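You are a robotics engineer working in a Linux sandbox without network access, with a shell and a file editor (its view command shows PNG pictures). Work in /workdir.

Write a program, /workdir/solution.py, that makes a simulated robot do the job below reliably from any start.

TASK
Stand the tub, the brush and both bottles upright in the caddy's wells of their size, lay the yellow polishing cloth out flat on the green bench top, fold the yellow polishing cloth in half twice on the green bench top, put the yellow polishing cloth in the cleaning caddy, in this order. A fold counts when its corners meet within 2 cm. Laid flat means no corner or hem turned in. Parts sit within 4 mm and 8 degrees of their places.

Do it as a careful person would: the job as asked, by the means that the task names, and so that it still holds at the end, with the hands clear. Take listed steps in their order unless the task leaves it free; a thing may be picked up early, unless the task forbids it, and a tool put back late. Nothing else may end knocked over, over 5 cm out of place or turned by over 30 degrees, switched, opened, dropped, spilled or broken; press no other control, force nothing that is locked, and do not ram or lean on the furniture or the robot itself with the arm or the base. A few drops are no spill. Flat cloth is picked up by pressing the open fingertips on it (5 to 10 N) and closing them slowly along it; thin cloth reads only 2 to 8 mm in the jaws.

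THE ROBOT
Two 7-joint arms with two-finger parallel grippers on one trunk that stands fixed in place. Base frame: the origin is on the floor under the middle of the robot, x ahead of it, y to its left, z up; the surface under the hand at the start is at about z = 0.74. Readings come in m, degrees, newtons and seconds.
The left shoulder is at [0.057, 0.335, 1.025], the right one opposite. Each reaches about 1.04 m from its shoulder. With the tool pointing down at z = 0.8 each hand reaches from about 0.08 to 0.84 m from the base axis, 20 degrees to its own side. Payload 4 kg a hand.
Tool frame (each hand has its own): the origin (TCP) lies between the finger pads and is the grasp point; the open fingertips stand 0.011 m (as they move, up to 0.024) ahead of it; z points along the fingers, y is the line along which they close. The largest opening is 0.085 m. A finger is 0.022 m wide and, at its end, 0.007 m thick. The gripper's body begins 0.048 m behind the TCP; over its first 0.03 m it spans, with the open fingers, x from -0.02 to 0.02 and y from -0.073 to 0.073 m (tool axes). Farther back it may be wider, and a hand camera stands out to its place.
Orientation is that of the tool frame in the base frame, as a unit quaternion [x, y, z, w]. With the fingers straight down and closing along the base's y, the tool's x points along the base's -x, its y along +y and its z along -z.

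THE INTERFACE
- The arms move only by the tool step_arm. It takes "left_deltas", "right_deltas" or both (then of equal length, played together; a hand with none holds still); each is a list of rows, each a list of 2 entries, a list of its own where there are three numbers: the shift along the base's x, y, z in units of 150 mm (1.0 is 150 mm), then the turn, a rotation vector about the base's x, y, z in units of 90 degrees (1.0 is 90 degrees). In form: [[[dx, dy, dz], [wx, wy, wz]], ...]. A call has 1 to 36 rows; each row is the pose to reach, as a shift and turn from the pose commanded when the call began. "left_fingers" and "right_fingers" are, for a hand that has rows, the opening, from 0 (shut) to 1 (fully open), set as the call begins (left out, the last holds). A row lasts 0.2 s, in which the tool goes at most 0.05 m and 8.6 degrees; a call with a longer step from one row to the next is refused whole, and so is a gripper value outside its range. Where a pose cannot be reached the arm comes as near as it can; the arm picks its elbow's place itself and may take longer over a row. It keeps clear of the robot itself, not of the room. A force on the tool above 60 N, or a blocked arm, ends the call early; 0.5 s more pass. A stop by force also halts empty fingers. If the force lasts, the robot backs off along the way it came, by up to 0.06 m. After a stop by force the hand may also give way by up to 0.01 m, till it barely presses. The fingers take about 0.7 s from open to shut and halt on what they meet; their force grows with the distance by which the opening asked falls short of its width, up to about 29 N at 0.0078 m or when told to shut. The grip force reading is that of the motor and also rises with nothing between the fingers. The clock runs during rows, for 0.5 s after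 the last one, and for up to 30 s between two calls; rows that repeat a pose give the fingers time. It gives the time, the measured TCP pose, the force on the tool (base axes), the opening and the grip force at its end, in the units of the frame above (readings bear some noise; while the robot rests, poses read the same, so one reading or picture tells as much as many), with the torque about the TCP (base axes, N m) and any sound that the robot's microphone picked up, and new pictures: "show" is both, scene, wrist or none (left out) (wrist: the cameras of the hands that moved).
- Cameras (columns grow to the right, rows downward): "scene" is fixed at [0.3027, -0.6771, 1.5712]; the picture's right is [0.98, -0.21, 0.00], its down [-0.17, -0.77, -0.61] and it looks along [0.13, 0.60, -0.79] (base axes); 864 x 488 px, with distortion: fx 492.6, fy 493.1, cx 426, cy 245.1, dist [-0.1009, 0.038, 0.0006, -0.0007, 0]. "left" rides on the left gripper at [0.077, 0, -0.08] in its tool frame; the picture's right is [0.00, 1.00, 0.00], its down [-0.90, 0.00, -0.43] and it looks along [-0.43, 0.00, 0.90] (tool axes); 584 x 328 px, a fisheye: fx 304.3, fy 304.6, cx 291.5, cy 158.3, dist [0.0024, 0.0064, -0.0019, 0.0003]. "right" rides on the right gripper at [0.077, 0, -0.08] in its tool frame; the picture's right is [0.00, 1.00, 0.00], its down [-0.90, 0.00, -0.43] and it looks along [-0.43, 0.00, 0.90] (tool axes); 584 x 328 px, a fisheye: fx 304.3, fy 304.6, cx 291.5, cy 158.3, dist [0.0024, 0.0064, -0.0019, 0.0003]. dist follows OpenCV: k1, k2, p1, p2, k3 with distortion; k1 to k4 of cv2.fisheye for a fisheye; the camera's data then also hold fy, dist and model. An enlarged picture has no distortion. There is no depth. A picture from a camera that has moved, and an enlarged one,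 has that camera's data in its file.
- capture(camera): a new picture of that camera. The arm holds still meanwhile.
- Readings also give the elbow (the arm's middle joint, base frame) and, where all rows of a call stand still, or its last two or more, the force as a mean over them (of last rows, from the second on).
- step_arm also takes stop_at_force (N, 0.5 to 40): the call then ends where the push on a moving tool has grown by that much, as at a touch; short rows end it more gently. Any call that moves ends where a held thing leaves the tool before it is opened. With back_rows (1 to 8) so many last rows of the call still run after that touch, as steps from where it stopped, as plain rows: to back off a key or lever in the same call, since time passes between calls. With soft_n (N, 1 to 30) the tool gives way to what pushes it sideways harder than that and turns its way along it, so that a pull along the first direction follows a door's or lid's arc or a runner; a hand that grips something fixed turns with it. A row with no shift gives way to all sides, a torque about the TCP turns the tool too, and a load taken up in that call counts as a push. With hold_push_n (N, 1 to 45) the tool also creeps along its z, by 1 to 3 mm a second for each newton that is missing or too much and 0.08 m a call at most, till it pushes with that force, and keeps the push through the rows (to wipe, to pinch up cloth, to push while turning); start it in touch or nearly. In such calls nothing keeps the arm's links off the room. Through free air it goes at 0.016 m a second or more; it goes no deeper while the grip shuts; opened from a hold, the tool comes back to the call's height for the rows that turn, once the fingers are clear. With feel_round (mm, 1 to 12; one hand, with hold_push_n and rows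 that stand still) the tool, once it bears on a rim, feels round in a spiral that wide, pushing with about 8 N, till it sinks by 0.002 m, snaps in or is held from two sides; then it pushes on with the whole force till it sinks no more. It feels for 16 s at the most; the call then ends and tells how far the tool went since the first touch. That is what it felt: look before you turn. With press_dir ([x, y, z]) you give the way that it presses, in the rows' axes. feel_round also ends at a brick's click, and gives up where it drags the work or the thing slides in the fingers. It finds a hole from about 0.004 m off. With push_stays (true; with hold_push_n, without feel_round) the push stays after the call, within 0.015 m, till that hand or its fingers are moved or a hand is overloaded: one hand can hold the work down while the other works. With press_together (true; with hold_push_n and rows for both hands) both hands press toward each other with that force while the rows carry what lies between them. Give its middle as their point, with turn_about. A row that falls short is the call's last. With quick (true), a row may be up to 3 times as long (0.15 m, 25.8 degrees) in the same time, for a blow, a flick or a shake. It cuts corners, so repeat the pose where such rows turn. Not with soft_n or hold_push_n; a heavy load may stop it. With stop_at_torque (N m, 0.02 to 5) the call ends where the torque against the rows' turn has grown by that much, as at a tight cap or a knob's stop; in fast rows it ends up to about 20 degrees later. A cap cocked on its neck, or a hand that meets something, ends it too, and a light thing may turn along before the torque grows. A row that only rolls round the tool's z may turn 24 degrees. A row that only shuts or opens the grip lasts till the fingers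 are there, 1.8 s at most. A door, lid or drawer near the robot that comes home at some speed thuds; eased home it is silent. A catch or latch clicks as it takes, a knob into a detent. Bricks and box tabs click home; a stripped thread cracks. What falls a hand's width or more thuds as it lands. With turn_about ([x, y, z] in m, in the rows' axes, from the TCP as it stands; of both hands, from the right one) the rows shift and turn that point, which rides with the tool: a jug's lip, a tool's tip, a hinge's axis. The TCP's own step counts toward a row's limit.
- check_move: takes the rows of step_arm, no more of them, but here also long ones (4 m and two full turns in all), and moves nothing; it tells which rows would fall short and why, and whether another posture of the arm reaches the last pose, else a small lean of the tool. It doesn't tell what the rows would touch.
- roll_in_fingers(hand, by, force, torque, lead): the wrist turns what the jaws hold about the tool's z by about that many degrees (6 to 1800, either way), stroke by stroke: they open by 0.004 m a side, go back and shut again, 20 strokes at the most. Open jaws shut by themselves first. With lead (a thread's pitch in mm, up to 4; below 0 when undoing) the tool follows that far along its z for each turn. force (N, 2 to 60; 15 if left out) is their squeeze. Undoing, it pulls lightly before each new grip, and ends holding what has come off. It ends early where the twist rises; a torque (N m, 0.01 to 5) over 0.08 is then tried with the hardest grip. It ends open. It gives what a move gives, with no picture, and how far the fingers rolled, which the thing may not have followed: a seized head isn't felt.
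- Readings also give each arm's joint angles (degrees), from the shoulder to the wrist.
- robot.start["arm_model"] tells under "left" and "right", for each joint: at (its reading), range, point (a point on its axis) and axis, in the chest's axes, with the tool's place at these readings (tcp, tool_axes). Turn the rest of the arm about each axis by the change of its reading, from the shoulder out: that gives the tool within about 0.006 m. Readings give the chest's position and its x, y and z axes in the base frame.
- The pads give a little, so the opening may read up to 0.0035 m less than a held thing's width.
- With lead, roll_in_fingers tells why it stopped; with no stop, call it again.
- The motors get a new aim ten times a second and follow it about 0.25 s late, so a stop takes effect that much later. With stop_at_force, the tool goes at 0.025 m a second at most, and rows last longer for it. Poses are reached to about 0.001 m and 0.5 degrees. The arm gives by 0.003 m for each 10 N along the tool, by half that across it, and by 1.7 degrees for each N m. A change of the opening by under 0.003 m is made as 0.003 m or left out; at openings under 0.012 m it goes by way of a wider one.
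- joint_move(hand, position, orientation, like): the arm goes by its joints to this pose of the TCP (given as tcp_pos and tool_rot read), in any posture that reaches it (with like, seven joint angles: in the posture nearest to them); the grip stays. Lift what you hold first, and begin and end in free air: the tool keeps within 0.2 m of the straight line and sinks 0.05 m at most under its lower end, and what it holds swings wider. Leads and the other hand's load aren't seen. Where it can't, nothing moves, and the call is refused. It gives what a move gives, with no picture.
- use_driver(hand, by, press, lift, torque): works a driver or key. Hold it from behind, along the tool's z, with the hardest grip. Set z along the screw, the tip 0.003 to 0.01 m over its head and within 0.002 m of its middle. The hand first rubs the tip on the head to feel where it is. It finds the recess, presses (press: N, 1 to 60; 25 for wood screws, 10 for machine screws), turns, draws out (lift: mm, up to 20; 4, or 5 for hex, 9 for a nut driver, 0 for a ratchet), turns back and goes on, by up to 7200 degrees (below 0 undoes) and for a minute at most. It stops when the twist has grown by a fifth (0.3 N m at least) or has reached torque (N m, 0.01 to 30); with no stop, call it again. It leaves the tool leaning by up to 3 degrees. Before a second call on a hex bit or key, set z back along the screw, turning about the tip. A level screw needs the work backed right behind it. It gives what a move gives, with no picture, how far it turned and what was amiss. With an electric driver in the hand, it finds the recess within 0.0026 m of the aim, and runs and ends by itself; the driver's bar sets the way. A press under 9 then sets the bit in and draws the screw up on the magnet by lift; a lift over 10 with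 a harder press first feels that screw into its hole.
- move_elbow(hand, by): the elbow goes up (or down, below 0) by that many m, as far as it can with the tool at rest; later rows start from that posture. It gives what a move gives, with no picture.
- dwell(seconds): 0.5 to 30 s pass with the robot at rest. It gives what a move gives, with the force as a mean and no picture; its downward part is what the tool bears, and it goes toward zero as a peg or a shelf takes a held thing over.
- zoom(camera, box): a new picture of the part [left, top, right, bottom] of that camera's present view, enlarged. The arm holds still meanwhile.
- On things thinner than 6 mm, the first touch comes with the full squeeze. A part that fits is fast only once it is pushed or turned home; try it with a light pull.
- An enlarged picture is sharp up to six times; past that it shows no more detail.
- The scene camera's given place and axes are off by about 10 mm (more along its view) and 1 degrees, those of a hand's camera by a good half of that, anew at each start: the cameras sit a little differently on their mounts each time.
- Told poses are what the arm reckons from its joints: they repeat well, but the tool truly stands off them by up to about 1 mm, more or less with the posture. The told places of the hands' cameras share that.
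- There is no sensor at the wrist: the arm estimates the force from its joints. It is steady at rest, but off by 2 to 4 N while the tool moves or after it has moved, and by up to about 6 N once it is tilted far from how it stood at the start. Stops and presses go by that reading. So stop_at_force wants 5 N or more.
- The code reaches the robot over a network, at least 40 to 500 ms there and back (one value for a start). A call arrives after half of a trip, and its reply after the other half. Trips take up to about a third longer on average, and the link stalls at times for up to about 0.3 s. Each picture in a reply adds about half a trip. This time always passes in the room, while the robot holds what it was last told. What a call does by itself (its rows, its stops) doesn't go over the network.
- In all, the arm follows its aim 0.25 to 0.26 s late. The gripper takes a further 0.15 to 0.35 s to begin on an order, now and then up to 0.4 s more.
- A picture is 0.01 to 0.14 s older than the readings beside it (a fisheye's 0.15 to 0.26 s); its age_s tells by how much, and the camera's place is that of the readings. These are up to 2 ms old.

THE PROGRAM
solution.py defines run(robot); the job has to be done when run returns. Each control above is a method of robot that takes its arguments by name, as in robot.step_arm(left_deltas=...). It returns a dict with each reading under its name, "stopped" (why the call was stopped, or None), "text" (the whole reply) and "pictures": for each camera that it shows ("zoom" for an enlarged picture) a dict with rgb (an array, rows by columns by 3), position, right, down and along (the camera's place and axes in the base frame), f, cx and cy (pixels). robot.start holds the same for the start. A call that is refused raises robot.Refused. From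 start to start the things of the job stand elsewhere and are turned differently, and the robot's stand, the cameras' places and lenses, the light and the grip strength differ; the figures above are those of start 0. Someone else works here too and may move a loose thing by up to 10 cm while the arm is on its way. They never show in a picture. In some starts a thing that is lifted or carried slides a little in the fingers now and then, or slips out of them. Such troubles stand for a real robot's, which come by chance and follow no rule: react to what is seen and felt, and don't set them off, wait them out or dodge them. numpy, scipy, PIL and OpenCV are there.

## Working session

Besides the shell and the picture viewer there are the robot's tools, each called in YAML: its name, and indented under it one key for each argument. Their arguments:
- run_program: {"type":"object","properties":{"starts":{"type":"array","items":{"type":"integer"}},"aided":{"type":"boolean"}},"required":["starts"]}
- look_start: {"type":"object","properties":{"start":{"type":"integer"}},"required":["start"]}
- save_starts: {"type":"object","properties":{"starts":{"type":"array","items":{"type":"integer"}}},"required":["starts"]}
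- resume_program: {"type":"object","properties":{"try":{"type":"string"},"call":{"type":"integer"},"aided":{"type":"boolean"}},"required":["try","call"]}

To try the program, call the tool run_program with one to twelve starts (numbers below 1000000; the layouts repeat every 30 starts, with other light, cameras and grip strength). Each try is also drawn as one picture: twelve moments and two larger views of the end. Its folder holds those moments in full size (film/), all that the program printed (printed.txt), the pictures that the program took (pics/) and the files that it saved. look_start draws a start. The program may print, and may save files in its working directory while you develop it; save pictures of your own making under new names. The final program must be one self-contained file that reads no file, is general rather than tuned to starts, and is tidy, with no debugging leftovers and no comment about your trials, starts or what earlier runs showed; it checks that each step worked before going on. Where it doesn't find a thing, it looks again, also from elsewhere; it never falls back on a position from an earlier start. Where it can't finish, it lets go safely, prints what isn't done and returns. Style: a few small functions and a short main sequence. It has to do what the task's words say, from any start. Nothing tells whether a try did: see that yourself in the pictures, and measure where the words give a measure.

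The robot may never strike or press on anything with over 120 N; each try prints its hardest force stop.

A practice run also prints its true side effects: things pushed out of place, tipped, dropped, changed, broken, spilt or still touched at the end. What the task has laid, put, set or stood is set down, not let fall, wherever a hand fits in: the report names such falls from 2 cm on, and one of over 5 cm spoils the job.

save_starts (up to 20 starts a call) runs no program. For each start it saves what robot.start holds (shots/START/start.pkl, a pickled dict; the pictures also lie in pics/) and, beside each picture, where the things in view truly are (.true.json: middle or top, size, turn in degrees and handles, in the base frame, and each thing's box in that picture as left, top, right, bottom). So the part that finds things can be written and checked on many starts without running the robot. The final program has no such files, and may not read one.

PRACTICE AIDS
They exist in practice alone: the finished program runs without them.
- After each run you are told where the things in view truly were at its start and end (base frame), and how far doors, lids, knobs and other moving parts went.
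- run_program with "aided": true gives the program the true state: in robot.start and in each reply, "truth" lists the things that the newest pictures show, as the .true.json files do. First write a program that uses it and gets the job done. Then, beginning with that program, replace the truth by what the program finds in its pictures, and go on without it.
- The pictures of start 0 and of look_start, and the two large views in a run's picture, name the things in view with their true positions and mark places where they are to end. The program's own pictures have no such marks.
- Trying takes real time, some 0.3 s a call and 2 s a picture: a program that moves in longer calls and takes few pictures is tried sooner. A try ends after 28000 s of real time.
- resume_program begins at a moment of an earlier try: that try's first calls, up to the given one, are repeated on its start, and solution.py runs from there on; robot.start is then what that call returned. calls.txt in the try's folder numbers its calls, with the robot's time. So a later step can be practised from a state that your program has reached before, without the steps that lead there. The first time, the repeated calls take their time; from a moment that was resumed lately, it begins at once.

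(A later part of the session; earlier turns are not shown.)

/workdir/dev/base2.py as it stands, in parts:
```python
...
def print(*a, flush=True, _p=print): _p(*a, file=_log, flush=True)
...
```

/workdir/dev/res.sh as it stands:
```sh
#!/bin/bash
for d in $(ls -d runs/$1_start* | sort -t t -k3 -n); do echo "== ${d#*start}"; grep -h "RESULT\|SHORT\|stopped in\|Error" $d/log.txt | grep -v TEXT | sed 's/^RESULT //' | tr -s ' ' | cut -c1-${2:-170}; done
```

run_program:
  starts: [3,5,6,7,8,9,11,13,24,15,4,23]
  aided: true

```text
start 3: the program ran to its end; ended at 170 s after 69 calls; force stops 0; side effects: none; picture: runs/015_start3/film.png
truly, at the start (base frame, m): cleaning caddy middle [0.553, 0.17, 0.754], turned -91.0 degrees; green swab tub middle [0.357, 0.254, 0.78], turned -90.0 degrees; blue screen spray middle [0.357, 0.124, 0.792], turned -90.0 degrees; red keyboard brush middle [0.357, 0.186, 0.78], turned -90.0 degrees; orange dropper bottle middle [0.358, 0.066, 0.779], turned -90.0 degrees; yellow polishing cloth middle [0.495, -0.237, 0.759], its own corners [[0.562, -0.26, 0.741], [0.572, -0.166, 0.741], [0.405, -0.254, 0.741], [0.491, -0.363, 0.741]], 25% lying open; green bench top top [0.63, -0.255, 0.74], turned -90.0 degrees; cleaning caddy top [0.554, 0.204, 0.744], turned -91.0 degrees; bottle tray middle [0.357, 0.166, 0.744], turned -90.0 degrees
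truly, at the end (base frame, m): cleaning caddy middle [0.553, 0.17, 0.754], turned -91.0 degrees; green swab tub middle [0.357, 0.254, 0.78], turned -90.0 degrees; blue screen spray middle [0.357, 0.124, 0.792], turned -90.0 degrees; red keyboard brush middle [0.357, 0.186, 0.78], turned -90.0 degrees; orange dropper bottle middle [0.358, 0.066, 0.779], turned -90.0 degrees; yellow polishing cloth middle [0.549, -0.208, 0.752], its own corners [[0.442, -0.155, 0.743], [0.454, -0.171, 0.741], [0.665, -0.267, 0.75], [0.637, -0.272, 0.741]], 31% lying open; green bench top top [0.63, -0.255, 0.74], turned -90.0 degrees; cleaning caddy top [0.554, 0.204, 0.744], turned -91.0 degrees; bottle tray middle [0.357, 0.166, 0.744], turned -90.0 degrees

start 5: the program ran to its end; ended at 180 s after 72 calls; force stops 0; side effects: none; picture: runs/015_start5/film.png
truly, at the start (base frame, m): cleaning caddy middle [0.555, 0.17, 0.754], turned -90.0 degrees; green swab tub middle [0.361, 0.256, 0.78], turned -90.0 degrees; blue screen spray middle [0.361, 0.126, 0.792], turned -90.0 degrees; red keyboard brush middle [0.361, 0.188, 0.78], turned -90.0 degrees; orange dropper bottle middle [0.36, 0.068, 0.779], turned -90.0 degrees; yellow polishing cloth middle [0.495, -0.237, 0.759], its own corners [[0.562, -0.26, 0.741], [0.572, -0.166, 0.741], [0.405, -0.254, 0.741], [0.491, -0.363, 0.741]], 25% lying open; green bench top top [0.63, -0.255, 0.74], turned -90.0 degrees; cleaning caddy top [0.555, 0.204, 0.744], turned -90.0 degrees; bottle tray middle [0.361, 0.168, 0.744], turned -90.0 degrees
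truly, at the end (base frame, m): cleaning caddy middle [0.555, 0.17, 0.754], turned -90.0 degrees; green swab tub middle [0.361, 0.256, 0.78], turned -90.0 degrees; blue screen spray middle [0.361, 0.126, 0.792], turned -90.0 degrees; red keyboard brush middle [0.361, 0.188, 0.78], turned -90.0 degrees; orange dropper bottle middle [0.36, 0.068, 0.779], turned -90.0 degrees; yellow polishing cloth middle [0.551, 0.214, 0.752], its own corners [[0.635, 0.184, 0.745], [0.617, 0.132, 0.746], [0.624, 0.129, 0.753], [0.641, 0.187, 0.771]], 28% lying open; green bench top top [0.63, -0.255, 0.74], turned -90.0 degrees; cleaning caddy top [0.555, 0.204, 0.744], turned -90.0 degrees; bottle tray middle [0.361, 0.168, 0.744], turned -90.0 degrees

start 6: the program ran to its end; ended at 109 s after 41 calls; force stops 0; side effects: none; picture: runs/015_start6/film.png
truly, at the start (base frame, m): cleaning caddy middle [0.549, 0.18, 0.754], turned -90.0 degrees; green swab tub middle [0.351, 0.28, 0.78], turned -88.0 degrees; blue screen spray middle [0.355, 0.15, 0.792], turned -88.0 degrees; red keyboard brush middle [0.353, 0.212, 0.78], turned -88.0 degrees; orange dropper bottle middle [0.357, 0.092, 0.779], turned -88.0 degrees; yellow polishing cloth middle [0.495, -0.237, 0.759], its own corners [[0.562, -0.26, 0.741], [0.572, -0.166, 0.741], [0.405, -0.254, 0.741], [0.491, -0.363, 0.741]], 25% lying open; green bench top top [0.63, -0.255, 0.74], turned -90.0 degrees; cleaning caddy top [0.549, 0.214, 0.744], turned -90.0 degrees; bottle tray middle [0.354, 0.192, 0.744], turned -88.0 degrees
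truly, at the end (base frame, m): cleaning caddy middle [0.549, 0.18, 0.754], turned -90.0 degrees; green swab tub middle [0.351, 0.28, 0.78], turned -88.0 degrees; blue screen spray middle [0.355, 0.15, 0.792], turned -88.0 degrees; red keyboard brush middle [0.353, 0.212, 0.78], turned -88.0 degrees; orange dropper bottle middle [0.357, 0.092, 0.779], turned -88.0 degrees; yellow polishing cloth middle [0.459, -0.15, 0.742], its own corners [[0.602, 0.022, 0.741], [0.327, -0.029, 0.741], [0.322, -0.318, 0.748], [0.622, -0.294, 0.742]], 98% lying open; green bench top top [0.63, -0.255, 0.74], turned -90.0 degrees; cleaning caddy top [0.549, 0.214, 0.744], turned -90.0 degrees; bottle tray middle [0.354, 0.192, 0.744], turned -88.0 degrees

start 7: the program ran to its end; ended at 116 s after 41 calls; force stops 0; side effects: none; picture: runs/015_start7/film.png
truly, at the start (base frame, m): cleaning caddy middle [0.44, 0.168, 0.754], turned -88.0 degrees; green swab tub middle [0.268, 0.258, 0.78], turned -90.0 degrees; blue screen spray middle [0.268, 0.128, 0.792], turned -90.0 degrees; red keyboard brush middle [0.268, 0.19, 0.78], turned -90.0 degrees; orange dropper bottle middle [0.268, 0.07, 0.779], turned -90.0 degrees; yellow polishing cloth middle [0.395, -0.237, 0.759], its own corners [[0.462, -0.26, 0.741], [0.472, -0.166, 0.741], [0.305, -0.254, 0.741], [0.391, -0.363, 0.741]], 25% lying open; green bench top top [0.53, -0.255, 0.74], turned -90.0 degrees; cleaning caddy top [0.439, 0.202, 0.744], turned -88.0 degrees; bottle tray middle [0.268, 0.17, 0.744], turned -90.0 degrees
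truly, at the end (base frame, m): cleaning caddy middle [0.44, 0.168, 0.754], turned -88.0 degrees; green swab tub middle [0.268, 0.258, 0.78], turned -90.0 degrees; blue screen spray middle [0.268, 0.128, 0.792], turned -90.0 degrees; red keyboard brush middle [0.268, 0.19, 0.78], turned -90.0 degrees; orange dropper bottle middle [0.268, 0.07, 0.779], turned -90.0 degrees; yellow polishing cloth middle [0.451, -0.159, 0.743], its own corners [[0.587, 0.016, 0.741], [0.313, -0.051, 0.748], [0.306, -0.325, 0.741], [0.617, -0.3, 0.743]], 94% lying open; green bench top top [0.53, -0.255, 0.74], turned -90.0 degrees; cleaning caddy top [0.439, 0.202, 0.744], turned -88.0 degrees; bottle tray middle [0.268, 0.17, 0.744], turned -90.0 degrees

start 8: the program ran to its end; ended at 182 s after 72 calls; force stops 0; side effects: none; picture: runs/015_start8/film.png
truly, at the start (base frame, m): cleaning caddy middle [0.6, 0.162, 0.754], turned -90.0 degrees; green swab tub middle [0.403, 0.246, 0.78], turned -90.0 degrees; blue screen spray middle [0.404, 0.116, 0.792], turned -90.0 degrees; red keyboard brush middle [0.404, 0.178, 0.78], turned -90.0 degrees; orange dropper bottle middle [0.405, 0.058, 0.779], turned -90.0 degrees; yellow polishing cloth middle [0.545, -0.237, 0.759], its own corners [[0.612, -0.26, 0.741], [0.622, -0.166, 0.741], [0.455, -0.254, 0.741], [0.541, -0.363, 0.741]], 25% lying open; green bench top top [0.68, -0.255, 0.74], turned -90.0 degrees; cleaning caddy top [0.6, 0.196, 0.744], turned -90.0 degrees; bottle tray middle [0.404, 0.158, 0.744], turned -90.0 degrees
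truly, at the end (base frame, m): cleaning caddy middle [0.6, 0.162, 0.754], turned -90.0 degrees; green swab tub middle [0.403, 0.246, 0.78], turned -90.0 degrees; blue screen spray middle [0.404, 0.116, 0.792], turned -90.0 degrees; red keyboard brush middle [0.404, 0.178, 0.78], turned -90.0 degrees; orange dropper bottle middle [0.405, 0.058, 0.779], turned -90.0 degrees; yellow polishing cloth middle [0.597, 0.209, 0.751], its own corners [[0.7, 0.186, 0.745], [0.665, 0.13, 0.745], [0.669, 0.124, 0.75], [0.697, 0.194, 0.752]], 28% lying open; green bench top top [0.68, -0.255, 0.74], turned -90.0 degrees; cleaning caddy top [0.6, 0.196, 0.744], turned -90.0 degrees; bottle tray middle [0.404, 0.158, 0.744], turned -90.0 degrees

start 9: the program ran to its end; ended at 121 s after 45 calls; force stops 0; side effects: none; picture: runs/015_start9/film.png
truly, at the start (base frame, m): cleaning caddy middle [0.502, 0.157, 0.754], turned -88.0 degrees; green swab tub middle [0.311, 0.287, 0.78], turned -88.0 degrees; blue screen spray middle [0.315, 0.157, 0.792], turned -88.0 degrees; red keyboard brush middle [0.313, 0.219, 0.78], turned -88.0 degrees; orange dropper bottle middle [0.317, 0.099, 0.779], turned -88.0 degrees; yellow polishing cloth middle [0.445, -0.237, 0.759], its own corners [[0.512, -0.26, 0.741], [0.522, -0.166, 0.741], [0.355, -0.254, 0.741], [0.441, -0.363, 0.741]], 25% lying open; green bench top top [0.58, -0.255, 0.74], turned -90.0 degrees; cleaning caddy top [0.501, 0.191, 0.744], turned -88.0 degrees; bottle tray middle [0.314, 0.199, 0.744], turned -88.0 degrees
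truly, at the end (base frame, m): cleaning caddy middle [0.502, 0.157, 0.754], turned -88.0 degrees; green swab tub middle [0.311, 0.287, 0.78], turned -88.0 degrees; blue screen spray middle [0.315, 0.157, 0.792], turned -88.0 degrees; red keyboard brush middle [0.313, 0.219, 0.78], turned -88.0 degrees; orange dropper bottle middle [0.317, 0.099, 0.779], turned -88.0 degrees; yellow polishing cloth middle [0.451, -0.14, 0.743], its own corners [[0.275, -0.122, 0.744], [0.306, -0.162, 0.741], [0.578, -0.267, 0.741], [0.554, -0.241, 0.751]], 54% lying open; green bench top top [0.58, -0.255, 0.74], turned -90.0 degrees; cleaning caddy top [0.501, 0.191, 0.744], turned -88.0 degrees; bottle tray middle [0.314, 0.199, 0.744], turned -88.0 degrees

start 11: the program ran to its end; ended at 148 s after 57 calls; force stops 0; side effects: none; picture: runs/015_start11/film.png
truly, at the start (base frame, m): cleaning caddy middle [0.555, 0.22, 0.754], turned -90.0 degrees; green swab tub middle [0.363, 0.331, 0.78], turned -90.0 degrees; blue screen spray middle [0.362, 0.201, 0.792], turned -90.0 degrees; red keyboard brush middle [0.363, 0.263, 0.78], turned -90.0 degrees; orange dropper bottle middle [0.362, 0.143, 0.779], turned -90.0 degrees; yellow polishing cloth middle [0.495, -0.187, 0.759], its own corners [[0.562, -0.21, 0.741], [0.572, -0.116, 0.741], [0.405, -0.204, 0.741], [0.491, -0.313, 0.741]], 25% lying open; green bench top top [0.63, -0.205, 0.74], turned -90.0 degrees; cleaning caddy top [0.555, 0.254, 0.744], turned -90.0 degrees; bottle tray middle [0.362, 0.243, 0.744], turned -90.0 degrees
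truly, at the end (base frame, m): cleaning caddy middle [0.555, 0.222, 0.754], turned -90.0 degrees; green swab tub middle [0.363, 0.331, 0.78], turned -90.0 degrees; blue screen spray middle [0.362, 0.201, 0.792], turned -90.0 degrees; red keyboard brush middle [0.363, 0.263, 0.78], turned -90.0 degrees; orange dropper bottle middle [0.362, 0.143, 0.779], turned -90.0 degrees; yellow polishing cloth middle [0.501, -0.079, 0.743], its own corners [[0.318, -0.064, 0.746], [0.347, -0.117, 0.741], [0.647, -0.193, 0.747], [0.602, -0.202, 0.741]], 53% lying open; green bench top top [0.63, -0.205, 0.74], turned -90.0 degrees; cleaning caddy top [0.555, 0.256, 0.744], turned -90.0 degrees; bottle tray middle [0.362, 0.243, 0.744], turned -90.0 degrees

start 13: the program ran to its end; ended at 45 s after 17 calls; force stops 0; side effects: none; picture: runs/015_start13/film.png
truly, at the start (base frame, m): cleaning caddy middle [0.495, 0.158, 0.754], turned -91.0 degrees; green swab tub middle [0.308, 0.288, 0.78], turned -90.0 degrees; blue screen spray middle [0.309, 0.158, 0.792], turned -90.0 degrees; red keyboard brush middle [0.308, 0.22, 0.78], turned -90.0 degrees; orange dropper bottle middle [0.309, 0.1, 0.779], turned -90.0 degrees; yellow polishing cloth middle [0.445, -0.237, 0.759], its own corners [[0.512, -0.26, 0.741], [0.522, -0.166, 0.741], [0.355, -0.254, 0.741], [0.441, -0.363, 0.741]], 25% lying open; green bench top top [0.58, -0.255, 0.74], turned -90.0 degrees; cleaning caddy top [0.496, 0.192, 0.744], turned -91.0 degrees; bottle tray middle [0.308, 0.2, 0.744], turned -90.0 degrees
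truly, at the end (base frame, m): cleaning caddy middle [0.495, 0.158, 0.754], turned -91.0 degrees; green swab tub middle [0.308, 0.288, 0.78], turned -90.0 degrees; blue screen spray middle [0.309, 0.158, 0.792], turned -90.0 degrees; red keyboard brush middle [0.308, 0.22, 0.78], turned -90.0 degrees; orange dropper bottle middle [0.309, 0.1, 0.779], turned -90.0 degrees; yellow polishing cloth middle [0.424, -0.192, 0.747], its own corners [[0.573, -0.056, 0.741], [0.338, -0.046, 0.741], [0.349, -0.336, 0.741], [0.546, -0.24, 0.743]], 62% lying open; green bench top top [0.58, -0.255, 0.74], turned -90.0 degrees; cleaning caddy top [0.496, 0.192, 0.744], turned -91.0 degrees; bottle tray middle [0.308, 0.2, 0.744], turned -90.0 degrees

start 24: the program ran to its end; ended at 201 s after 84 calls; force stops 0; side effects: none; picture: runs/015_start24/film.png
truly, at the start (base frame, m): cleaning caddy middle [0.54, 0.059, 0.754], turned -89.0 degrees; green swab tub middle [0.352, 0.177, 0.78], turned -89.0 degrees; blue screen spray middle [0.354, 0.047, 0.792], turned -89.0 degrees; red keyboard brush middle [0.353, 0.109, 0.78], turned -89.0 degrees; orange dropper bottle middle [0.355, -0.011, 0.779], turned -89.0 degrees; yellow polishing cloth middle [0.495, -0.337, 0.759], its own corners [[0.562, -0.36, 0.741], [0.572, -0.266, 0.741], [0.405, -0.354, 0.741], [0.491, -0.463, 0.741]], 25% lying open; green bench top top [0.63, -0.355, 0.74], turned -90.0 degrees; cleaning caddy top [0.54, 0.093, 0.744], turned -89.0 degrees; bottle tray middle [0.353, 0.089, 0.744], turned -89.0 degrees
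truly, at the end (base frame, m): cleaning caddy middle [0.54, 0.059, 0.754], turned -89.0 degrees; green swab tub middle [0.352, 0.177, 0.78], turned -89.0 degrees; blue screen spray middle [0.354, 0.047, 0.792], turned -89.0 degrees; red keyboard brush middle [0.353, 0.109, 0.78], turned -89.0 degrees; orange dropper bottle middle [0.355, -0.011, 0.779], turned -89.0 degrees; yellow polishing cloth middle [0.537, 0.108, 0.752], its own corners [[0.6, 0.025, 0.745], [0.626, 0.102, 0.745], [0.643, 0.107, 0.747], [0.609, 0.021, 0.745]], 29% lying open; green bench top top [0.63, -0.355, 0.74], turned -90.0 degrees; cleaning caddy top [0.54, 0.093, 0.744], turned -89.0 degrees; bottle tray middle [0.353, 0.089, 0.744], turned -89.0 degrees

start 15: the program ran to its end; ended at 148 s after 57 calls; force stops 0; side effects: none; picture: runs/015_start15/film.png
truly, at the start (base frame, m): cleaning caddy middle [0.499, 0.114, 0.754], turned -90.0 degrees; green swab tub middle [0.324, 0.199, 0.78], turned -91.0 degrees; blue screen spray middle [0.32, 0.069, 0.792], turned -91.0 degrees; red keyboard brush middle [0.322, 0.131, 0.78], turned -91.0 degrees; orange dropper bottle middle [0.319, 0.011, 0.779], turned -91.0 degrees; yellow polishing cloth middle [0.445, -0.287, 0.759], its own corners [[0.512, -0.31, 0.741], [0.522, -0.216, 0.741], [0.355, -0.304, 0.741], [0.441, -0.413, 0.741]], 25% lying open; green bench top top [0.58, -0.305, 0.74], turned -90.0 degrees; cleaning caddy top [0.5, 0.148, 0.744], turned -90.0 degrees; bottle tray middle [0.321, 0.111, 0.744], turned -91.0 degrees
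truly, at the end (base frame, m): cleaning caddy middle [0.489, 0.109, 0.754], turned -91.0 degrees; green swab tub middle [0.324, 0.199, 0.78], turned -91.0 degrees; blue screen spray middle [0.32, 0.069, 0.792], turned -91.0 degrees; red keyboard brush middle [0.322, 0.131, 0.78], turned -91.0 degrees; orange dropper bottle middle [0.319, 0.011, 0.779], turned -91.0 degrees; yellow polishing cloth middle [0.459, -0.226, 0.75], its own corners [[0.357, -0.124, 0.741], [0.365, -0.108, 0.742], [0.561, -0.336, 0.741], [0.541, -0.363, 0.742]], 35% lying open; green bench top top [0.58, -0.305, 0.74], turned -90.0 degrees; cleaning caddy top [0.49, 0.143, 0.744], turned -91.0 degrees; bottle tray middle [0.321, 0.111, 0.744], turned -91.0 degrees

start 4: the program ran to its end; ended at 108 s after 41 calls; force stops 0; side effects: none; picture: runs/015_start4/film.png
truly, at the start (base frame, m): cleaning caddy middle [0.44, 0.063, 0.754], turned -92.0 degrees; green swab tub middle [0.258, 0.167, 0.78], turned -92.0 degrees; blue screen spray middle [0.252, 0.037, 0.792], turned -92.0 degrees; red keyboard brush middle [0.255, 0.099, 0.78], turned -92.0 degrees; orange dropper bottle middle [0.25, -0.021, 0.779], turned -92.0 degrees; yellow polishing cloth middle [0.395, -0.337, 0.759], its own corners [[0.462, -0.36, 0.741], [0.472, -0.266, 0.741], [0.305, -0.354, 0.741], [0.391, -0.463, 0.741]], 25% lying open; green bench top top [0.53, -0.355, 0.74], turned -90.0 degrees; cleaning caddy top [0.441, 0.097, 0.744], turned -92.0 degrees; bottle tray middle [0.254, 0.079, 0.744], turned -92.0 degrees
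truly, at the end (base frame, m): cleaning caddy middle [0.44, 0.063, 0.754], turned -92.0 degrees; green swab tub middle [0.258, 0.167, 0.78], turned -92.0 degrees; blue screen spray middle [0.252, 0.037, 0.792], turned -92.0 degrees; red keyboard brush middle [0.255, 0.099, 0.78], turned -92.0 degrees; orange dropper bottle middle [0.25, -0.021, 0.779], turned -92.0 degrees; yellow polishing cloth middle [0.457, -0.271, 0.742], its own corners [[0.571, -0.106, 0.741], [0.313, -0.143, 0.741], [0.306, -0.429, 0.741], [0.586, -0.421, 0.741]], 92% lying open; green bench top top [0.53, -0.355, 0.74], turned -90.0 degrees; cleaning caddy top [0.441, 0.097, 0.744], turned -92.0 degrees; bottle tray middle [0.254, 0.079, 0.744], turned -92.0 degrees

start 23: the program ran to its end; ended at 186 s after 72 calls; force stops 0; side effects: none; picture: runs/015_start23/film.png
truly, at the start (base frame, m): cleaning caddy middle [0.505, 0.27, 0.754], turned -90.0 degrees; green swab tub middle [0.331, 0.367, 0.78], turned -91.0 degrees; blue screen spray middle [0.329, 0.237, 0.792], turned -91.0 degrees; red keyboard brush middle [0.33, 0.299, 0.78], turned -91.0 degrees; orange dropper bottle middle [0.327, 0.179, 0.779], turned -91.0 degrees; yellow polishing cloth middle [0.445, -0.137, 0.759], its own corners [[0.512, -0.16, 0.741], [0.522, -0.066, 0.741], [0.355, -0.154, 0.741], [0.441, -0.263, 0.741]], 25% lying open; green bench top top [0.58, -0.155, 0.74], turned -90.0 degrees; cleaning caddy top [0.505, 0.304, 0.744], turned -90.0 degrees; bottle tray middle [0.33, 0.279, 0.744], turned -91.0 degrees
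truly, at the end (base frame, m): cleaning caddy middle [0.505, 0.27, 0.754], turned -90.0 degrees; green swab tub middle [0.331, 0.367, 0.78], turned -91.0 degrees; blue screen spray middle [0.329, 0.237, 0.792], turned -91.0 degrees; red keyboard brush middle [0.33, 0.299, 0.78], turned -91.0 degrees; orange dropper bottle middle [0.327, 0.179, 0.779], turned -91.0 degrees; yellow polishing cloth middle [0.502, 0.318, 0.752], its own corners [[0.576, 0.293, 0.745], [0.566, 0.24, 0.745], [0.574, 0.227, 0.746], [0.594, 0.302, 0.755]], 29% lying open; green bench top top [0.58, -0.155, 0.74], turned -90.0 degrees; cleaning caddy top [0.505, 0.304, 0.744], turned -90.0 degrees; bottle tray middle [0.33, 0.279, 0.744], turned -91.0 degrees
```

```bash
cd /workdir; dev/res.sh 015 130 | grep -v "stretch stopped" | sed 's/, /,/g'; python3 dev/top.py pics/v.png 8 190 $(for s in 3 5 6 7 8 9 11 13 24 15 4 23; do for k in pass1 pass2 ironed fold1; do echo runs/015_start$s/$k.pkl; done; done)
```

```text
== 3
(-1,0.7435,0.07,7,0.013,0.025,10,4)
heap 0.0024 0.0032
span 239 [250,3,15,178]
 flat? 0.72 0.776 [301,219,277,161] [0,0,0,1]
 flat? 0.89 0.768 [305,250,313,307] [0,0,9,0]
 flat? 0.99 0.757 [313,293,310,305] [0,0,9,0]
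 flat? 0.99 0.757 [313,294,310,307] [0,0,9,0]
[ 451 t=133.1] lift stopped in row 22 (left hand): the held thing left the tool; the commanded pose is now the measured one l: [ 0
hang1 0.0 0.0029 [179,179,121,137]
fold1 [28,5,9] [12,-16,-2] 0.794
SHORT left [ 0.5632 -0.138 0.745 88.8003 0. 0. ] [ 0.5573 -0.1199 0.8698 85.218 -0.1181 -0.8871]
SHORT right [ 0.5613 -0.225 0.745 -91.1997 0. 0. ] [ 0.561 -0.2244 0.8648 -91.1345 -0.1589 0.3257]
held2 0.0 0.0 [0,0,0,0]
hang2 0.0 0.0 [166,168,159,168]
fold2 0.2496 [[-107,61,-1],[-95,45,-3],[116,-51,6],[88,-56,-3]] 0.794
== 4
(-1,0.7435,0.085,9,0.015,0.025,7,4)
heap 0.0024 0.0024
span 225 [252,2,29,209]
 flat? 0.78 0.779 [292,215,264,213] [0,0,2,1]
 flat? 0.95 0.761 [308,286,285,306] [0,0,9,1]
 flat? 0.92 0.755 [315,261,286,280] [0,0,0,0]
== 5
(-1,0.7435,0.07,12,0.013,0.025,10,4)
SHORT left [ 0.5536 -0.1767 0.7541 -68.3024 0.6576 -1.2774] [ 0.5527 -0.1739 0.7463 -68.2381 0.5017 -0.8935]
heap 0.0024 0.0024
span 222 [251,2,26,203]
 flat? 0.8 0.782 [315,247,272,206] [0,0,0,0]
 flat? 0.98 0.753 [314,302,310,308] [0,0,10,2]
 flat? 0.99 0.749 [314,311,313,309] [0,0,5,1]
hang1 0.0029 0.0029 [141,137,138,139]
fold1 [0,-3,4] [5,-4,1] 0.755
SHORT left [ 0.529 -0.0773 0.7538 70.7159 0.1326 -0.1868] [ 0.5265 -0.0746 0.7437 70.7159 -0.1326 0.1868]
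SHORT right [ 0.4892 -0.1871 0.7547 -109.2841 0.2139 0.2922] [ 0.4861 -0.1876 0.7468 -109.2841 -0.2922 0.2139]
held2 0.0035 0.0035 [33,32,-31,-31]
hang2 0.0035 0.0035 [145,127,122,129]
fold2 0.0312 [[11,11,-6],[-15,-6,-3],[1,-3,6],[3,-1,3]] 0.762
held3 0.0035 0.0029 [10,10,9,10]
hang3 0.0035 0.0029 [172,146,140,160]
end 0.065 [[6,26,-9],[-12,-26,-8],[-5,-29,-1],[12,29,17]] 0.781
== 6
(-1,0.745,0.08,7,0.013,0.03,10,5)
heap 0.0029 0.0026
span 224 [254,1,25,203]
 flat? 0.76 0.771 [313,238,236,191] [0,0,0,1]
 flat? 0.97 0.756 [312,266,283,309] [0,0,5,1]
 flat? 0.98 0.755 [317,280,289,301] [0,0,7,1]
== 7
(-1,0.745,0.08,12,0.013,0.03,10,5)
heap 0.0036 0.0024
span 229 [256,0,33,208]
 flat? 0.75 0.77 [292,211,280,201] [0,0,5,1]
 flat? 0.86 0.768 [294,232,290,309] [0,0,2,0]
 flat? 0.94 0.766 [317,282,274,312] [0,7,0,2]
== 8
(-1,0.7435,0.07,7,0.018,0.025,15,4)
heap 0.0024 0.0024
span 224 [253,8,22,201]
 flat? 0.72 0.777 [314,221,258,157] [0,0,0,1]
 flat? 0.98 0.752 [311,307,313,310] [0,3,6,1]
 flat? 0.98 0.749 [311,311,313,310] [0,4,3,1]
hang1 0.0027 0.0024 [140,136,138,141]
fold1 [4,-2,2] [8,-3,3] 0.753
held2 0.004 0.0052 [41,39,-31,-29]
hang2 0.004 0.0048 [135,126,124,133]
fold2 0.0209 [[3,-1,-4],[-12,-2,-4],[2,-2,6],[7,4,3]] 0.761
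SHORT left [ 0.3765 -0.0775 0.7549 89.3517 0.1584 -0.6492] [ 0.3764 -0.0739 0.7466 89.5951 -0.1625 -0.1614]
held3 0.0056 0.0027 [9,9,4,9]
hang3 0.0036 0.0027 [177,144,137,176]
end 0.0754 [[17,27,-3],[-18,-28,-3],[-14,-34,2],[14,36,4]] 0.775
== 9
(-1,0.7435,0.07,12,0.018,0.025,15,4)
heap 0.0022 0.0022
span 252 [256,3,29,206]
 flat? 0.74 0.77 [283,265,285,160] [0,0,0,0]
 flat? 0.98 0.761 [287,293,292,296] [0,0,0,0]
 flat? 0.98 0.758 [298,287,286,304] [0,0,0,0]
hang1 0.0022 0.0022 [123,135,134,131]
fold1 [24,-26,-10] [31,-40,-3] 0.757
== 11
(-1,0.745,0.064,7,0.013,0.02,10,3)
heap 0.0024 0.0029
span 229 [250,1,19,197]
 flat? 0.76 0.771 [289,230,272,153] [0,0,0,1]
 flat? 0.76 0.767 [268,184,312,206] [2,0,4,1]
 flat? 0.97 0.758 [315,287,297,289] [0,0,8,5]
 flat? 0.98 0.751 [314,288,297,293] [0,0,8,6]
hang1 0.0029 0.0019 [119,148,121,147]
fold1 [45,9,6] [29,-53,-5] 0.757
== 13
(-1,0.745,0.064,12,0.013,0.02,10,3)
heap 0.0028 0.0024
span 228 [250,5,29,200]
 flat? 0.62 0.776 [186,235,290,219] [0,0,0,2]
gave up
== 15
(1,0.7435,0.07,9,0.013,0.025,10,4)
heap 0.003 0.0092
span 223 [253,2,28,214]
 flat? 0.56 0.775 [316,185,245,139] [0,5,0,0]
 flat? 1.0 0.763 [315,298,299,310] [0,22,5,0]
 flat? 0.99 0.755 [316,310,312,310] [0,14,4,0]
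SHORT left [ 0.2528 -0.3222 0.925 -20.04 -8.5505 -23.4923] [ 0.3826 -0.1299 0.9083 -49.8732 -5.3131 -13.8804]
SHORT right [ 0.5194 -0.4205 0.925 -19.9592 -8.5505 -23.4923] [ 0.5695 -0.3415 0.9097 -47.1263 -5.1651 -14.432 ]
hang1 0.0022 0.0022 [137,135,134,130]
SHORT left [ 0.3816 -0.0212 0.754 -49.8732 0. -0. ] [ 0.3801 -0.1343 0.9081 -49.8732 -5.2651 -13.7773]
SHORT right [ 0.5684 -0.2328 0.754 -47.1263 0. 0. ] [ 0.5599 -0.3567 0.9086 -47.1726 -5.6 -15.1259]
fold1 [20,27,-1] [8,16,1] 0.771
SHORT left [ 0.3714 -0.1181 0.745 140.7106 0. 0. ] [ 0.3732 -0.0923 0.873 131.947 -0.1981 -0.1627]
SHORT right [ 0.5859 -0.2936 0.745 -39.2894 0. 0. ] [ 0.5766 -0.2884 0.8733 -37.8121 1.0529 0.245 ]
held2 0.0 0.0 [0,0,0,0]
hang2 0.0 0.0 [169,168,169,168]
SHORT left [ 0.3712 -0.0417 0.758 81.1899 0. -0. ] [ 0.3771 -0.0446 0.7677 81.4015 1.3434 -0.5073]
SHORT left [ 0.3772 -0.0447 0.8877 81.4015 1.3555 -0.3457] [ 0.3707 -0.0423 0.879 81.4015 0.299 -0.3476]
fold2 0.3098 [[-99,109,-1],[-91,125,0],[105,-103,-1],[85,-130,0]] 0.771
== 23
(-1,0.7435,0.075,9,0.015,0.025,7,4)
heap 0.0028 0.0032
span 230 [252,2,24,205]
 flat? 0.76 0.769 [315,238,274,191] [0,0,0,1]
 flat? 0.99 0.751 [313,305,313,310] [0,0,3,1]
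 flat? 0.99 0.749 [313,308,314,310] [0,0,3,1]
hang1 0.0028 0.0028 [140,137,139,139]
fold1 [5,-5,4] [7,-6,2] 0.755
held2 0.0046 0.0038 [31,31,-35,-30]
hang2 0.0038 0.0038 [142,124,122,128]
fold2 0.0295 [[11,11,-4],[-15,-3,-4],[2,-6,6],[4,-3,2]] 0.764
held3 0.0032 0.0028 [8,9,7,9]
hang3 0.0032 0.0028 [184,145,141,182]
end 0.0781 [[-1,28,-3],[-11,-25,-3],[-3,-38,-2],[17,37,7]] 0.774
== 24
(1,0.7435,0.07,9,0.013,0.025,10,4)
heap 0.0028 0.0024
span 230 [253,15,20,200]
 flat? 0.59 0.782 [294,215,252,181] [1,0,3,4]
 flat? 0.97 0.754 [308,283,313,308] [0,0,5,0]
 flat? 1.0 0.753 [317,305,297,308] [0,0,6,0]
 flat? 1.0 0.753 [318,305,297,310] [0,0,6,0]
hang1 0.0024 0.0024 [136,136,140,135]
fold1 [-1,0,-2] [16,7,0] 0.754
held2 0.0048 0.0044 [33,34,-44,-45]
hang2 0.0048 0.0044 [127,115,121,118]
fold2 0.0247 [[-5,-3,-8],[-9,8,-7],[4,-5,5],[8,0,9]] 0.762
SHORT left [ 0.3525 -0.1823 0.755 87.4864 0.3893 -0.7384] [ 0.3537 -0.1796 0.7473 87.5691 0.2413 -0.0862]
held3 0.0052 0.0024 [9,9,10,8]
hang3 0.0052 0.0024 [148,172,185,139]
end 0.0926 [[-19,-39,-1],[7,38,-1],[24,43,1],[-10,-43,-1]] 0.78
```

View /workdir/pics/v.png

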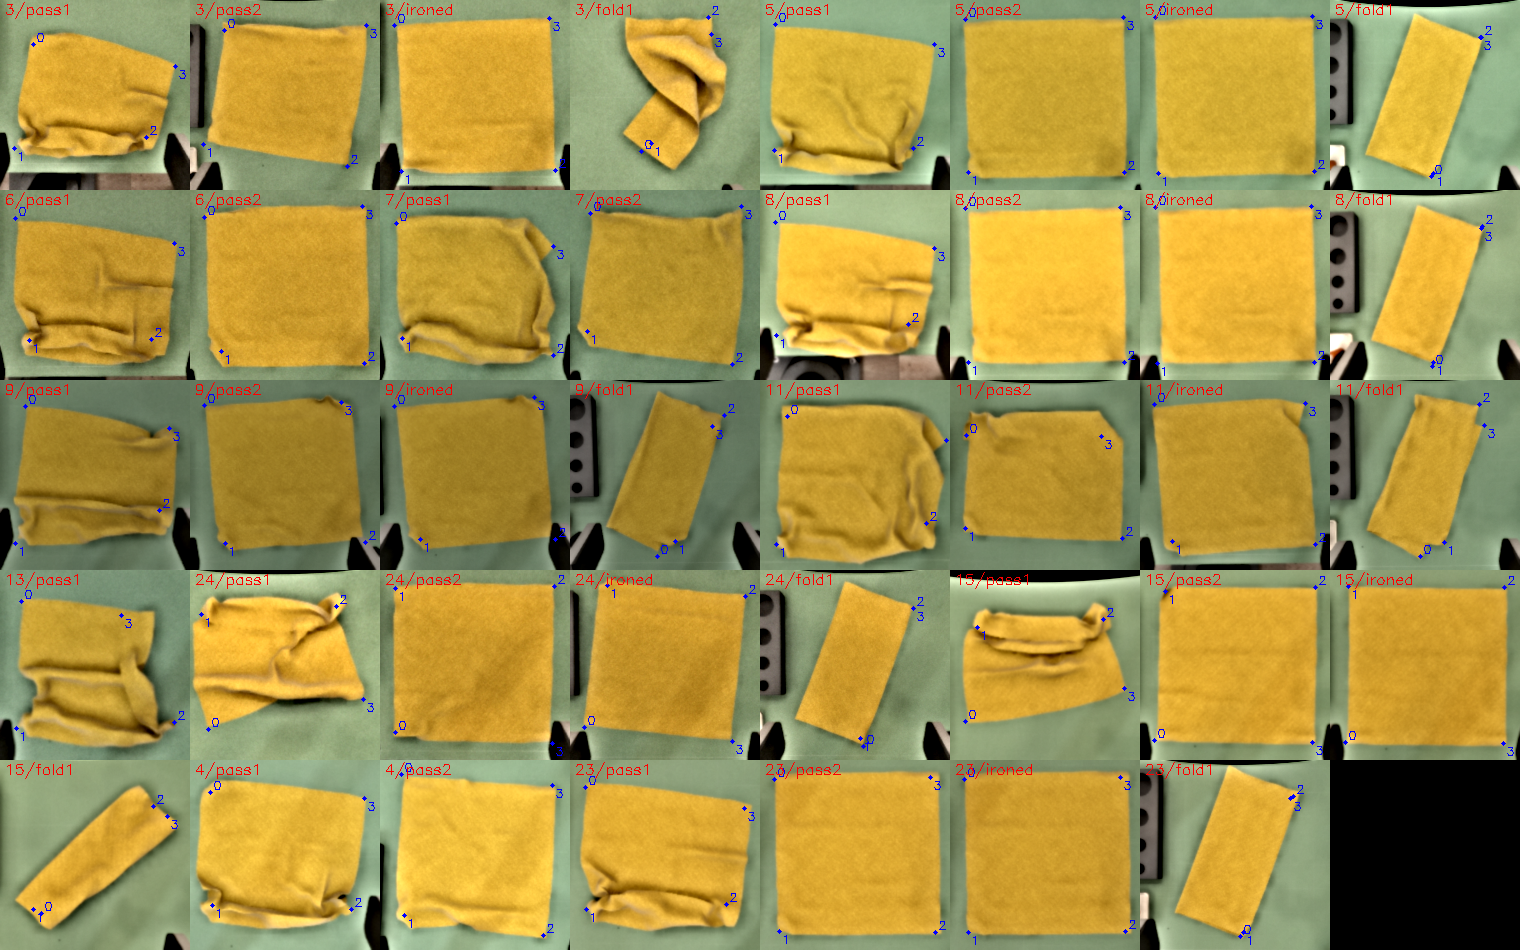

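```bash
cd /workdir && python3 - <<'E'
import pickle,numpy as np
np.set_printoptions(precision=2,suppress=True,linewidth=200)
for s,n in [(15,'ironed'),(15,'hang1'),(5,'ironed'),(5,'hang1'),(24,'hang1'),(24,'hang2'),(24,'hang3'),(8,'hang3')]:
    d=pickle.load(open(f'runs/015_start{s}/{n}.pkl','rb'))['state']
    print(s,n,*[f"{h[0]} {np.array(d[h+'_tcp_pos'])} el {np.array(d[h+'_elbow'])} q {np.array(d[h+'_joint angles']).round().astype(int)}" for h in ('left','right')])
E
python3 dev/top.py pics/a.png 8 190 runs/015_start{5,8,23,24}/fold2.pkl runs/015_start{5,8,23,24}/end.pkl
python3 - <<'E'
import pickle,cv2,numpy as np
a=cv2.imread('/workdir/pics/a.png'); rows=[a]
for n in ('hang2','held3'):
    rows.append(np.hstack([cv2.resize(pickle.load(open(f'/workdir/runs/015_start{s}/{n}.pkl','rb'))['pic']['rgb'][60:300,140:444,::-1],(380,300),interpolation=cv2.INTER_CUBIC) for s in (5,8,23,24)]))
cv2.imwrite('/workdir/pics/v.png',np.vstack(rows))
E
```

```text
15 ironed l [0.4  0.32 1.03] el [0.1  0.35 1.44] q [-14   7 -17 104   2  70  -4] r [ 0.42 -0.24  1.11] el [-0.03 -0.2   1.41] q [-58 -22 -53 107 -21  61   9]
15 hang1 l [ 0.38 -0.12  0.93] el [0.44 0.26 1.2 ] q [ 12  67 -92  81  63  81 -44] r [ 0.57 -0.34  0.93] el [ 0.32 -0.13  1.29] q [-145  -50 -116   75  -29   79  -24]
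5 ironed l [0.4  0.32 1.02] el [0.11 0.36 1.44] q [-22   8 -27 104   4  70  -6] r [ 0.42 -0.18  1.11] el [ 0.03 -0.35  1.44] q [ 29  -6  -5 105  16  60 -39]
5 hang1 l [ 0.31 -0.26  0.95] el [0.28 0.15 1.33] q [ 40  43 -34  75   6  50 -46] r [ 0.57 -0.35  0.95] el [ 0.33 -0.27  1.34] q [ 14  40   9  72  16  80 -31]
24 hang1 l [ 0.31 -0.37  0.95] el [0.25 0.05 1.27] q [ 57  54 -18  46  -3  63 -44] r [ 0.57 -0.46  0.95] el [ 0.33 -0.43  1.33] q [-19  44 -34  73  44  86 -40]
24 hang2 l [ 0.61 -0.18  0.93] el [0.26 0.04 1.26] q [  56   56   19   45    3   63 -139] r [ 0.61 -0.3   0.93] el [ 0.25 -0.13  1.34] q [-136  -40 -113  102  -60   47  -42]
24 hang3 l [0.63 0.15 0.95] el [0.22 0.23 1.4 ] q [  34   27   15   98    8   28 -118] r [0.63 0.03 0.95] el [0.16 0.01 1.25] q [-109  -56 -107   74  -51   55  -95]
8 hang3 l [0.69 0.26 0.95] el [0.27 0.28 1.39] q [ 15  31   9  92  -1  28 -98] r [0.69 0.13 0.95] el [ 0.29 -0.06  1.25] q [  50   57   18   41    6   61 -134]
```

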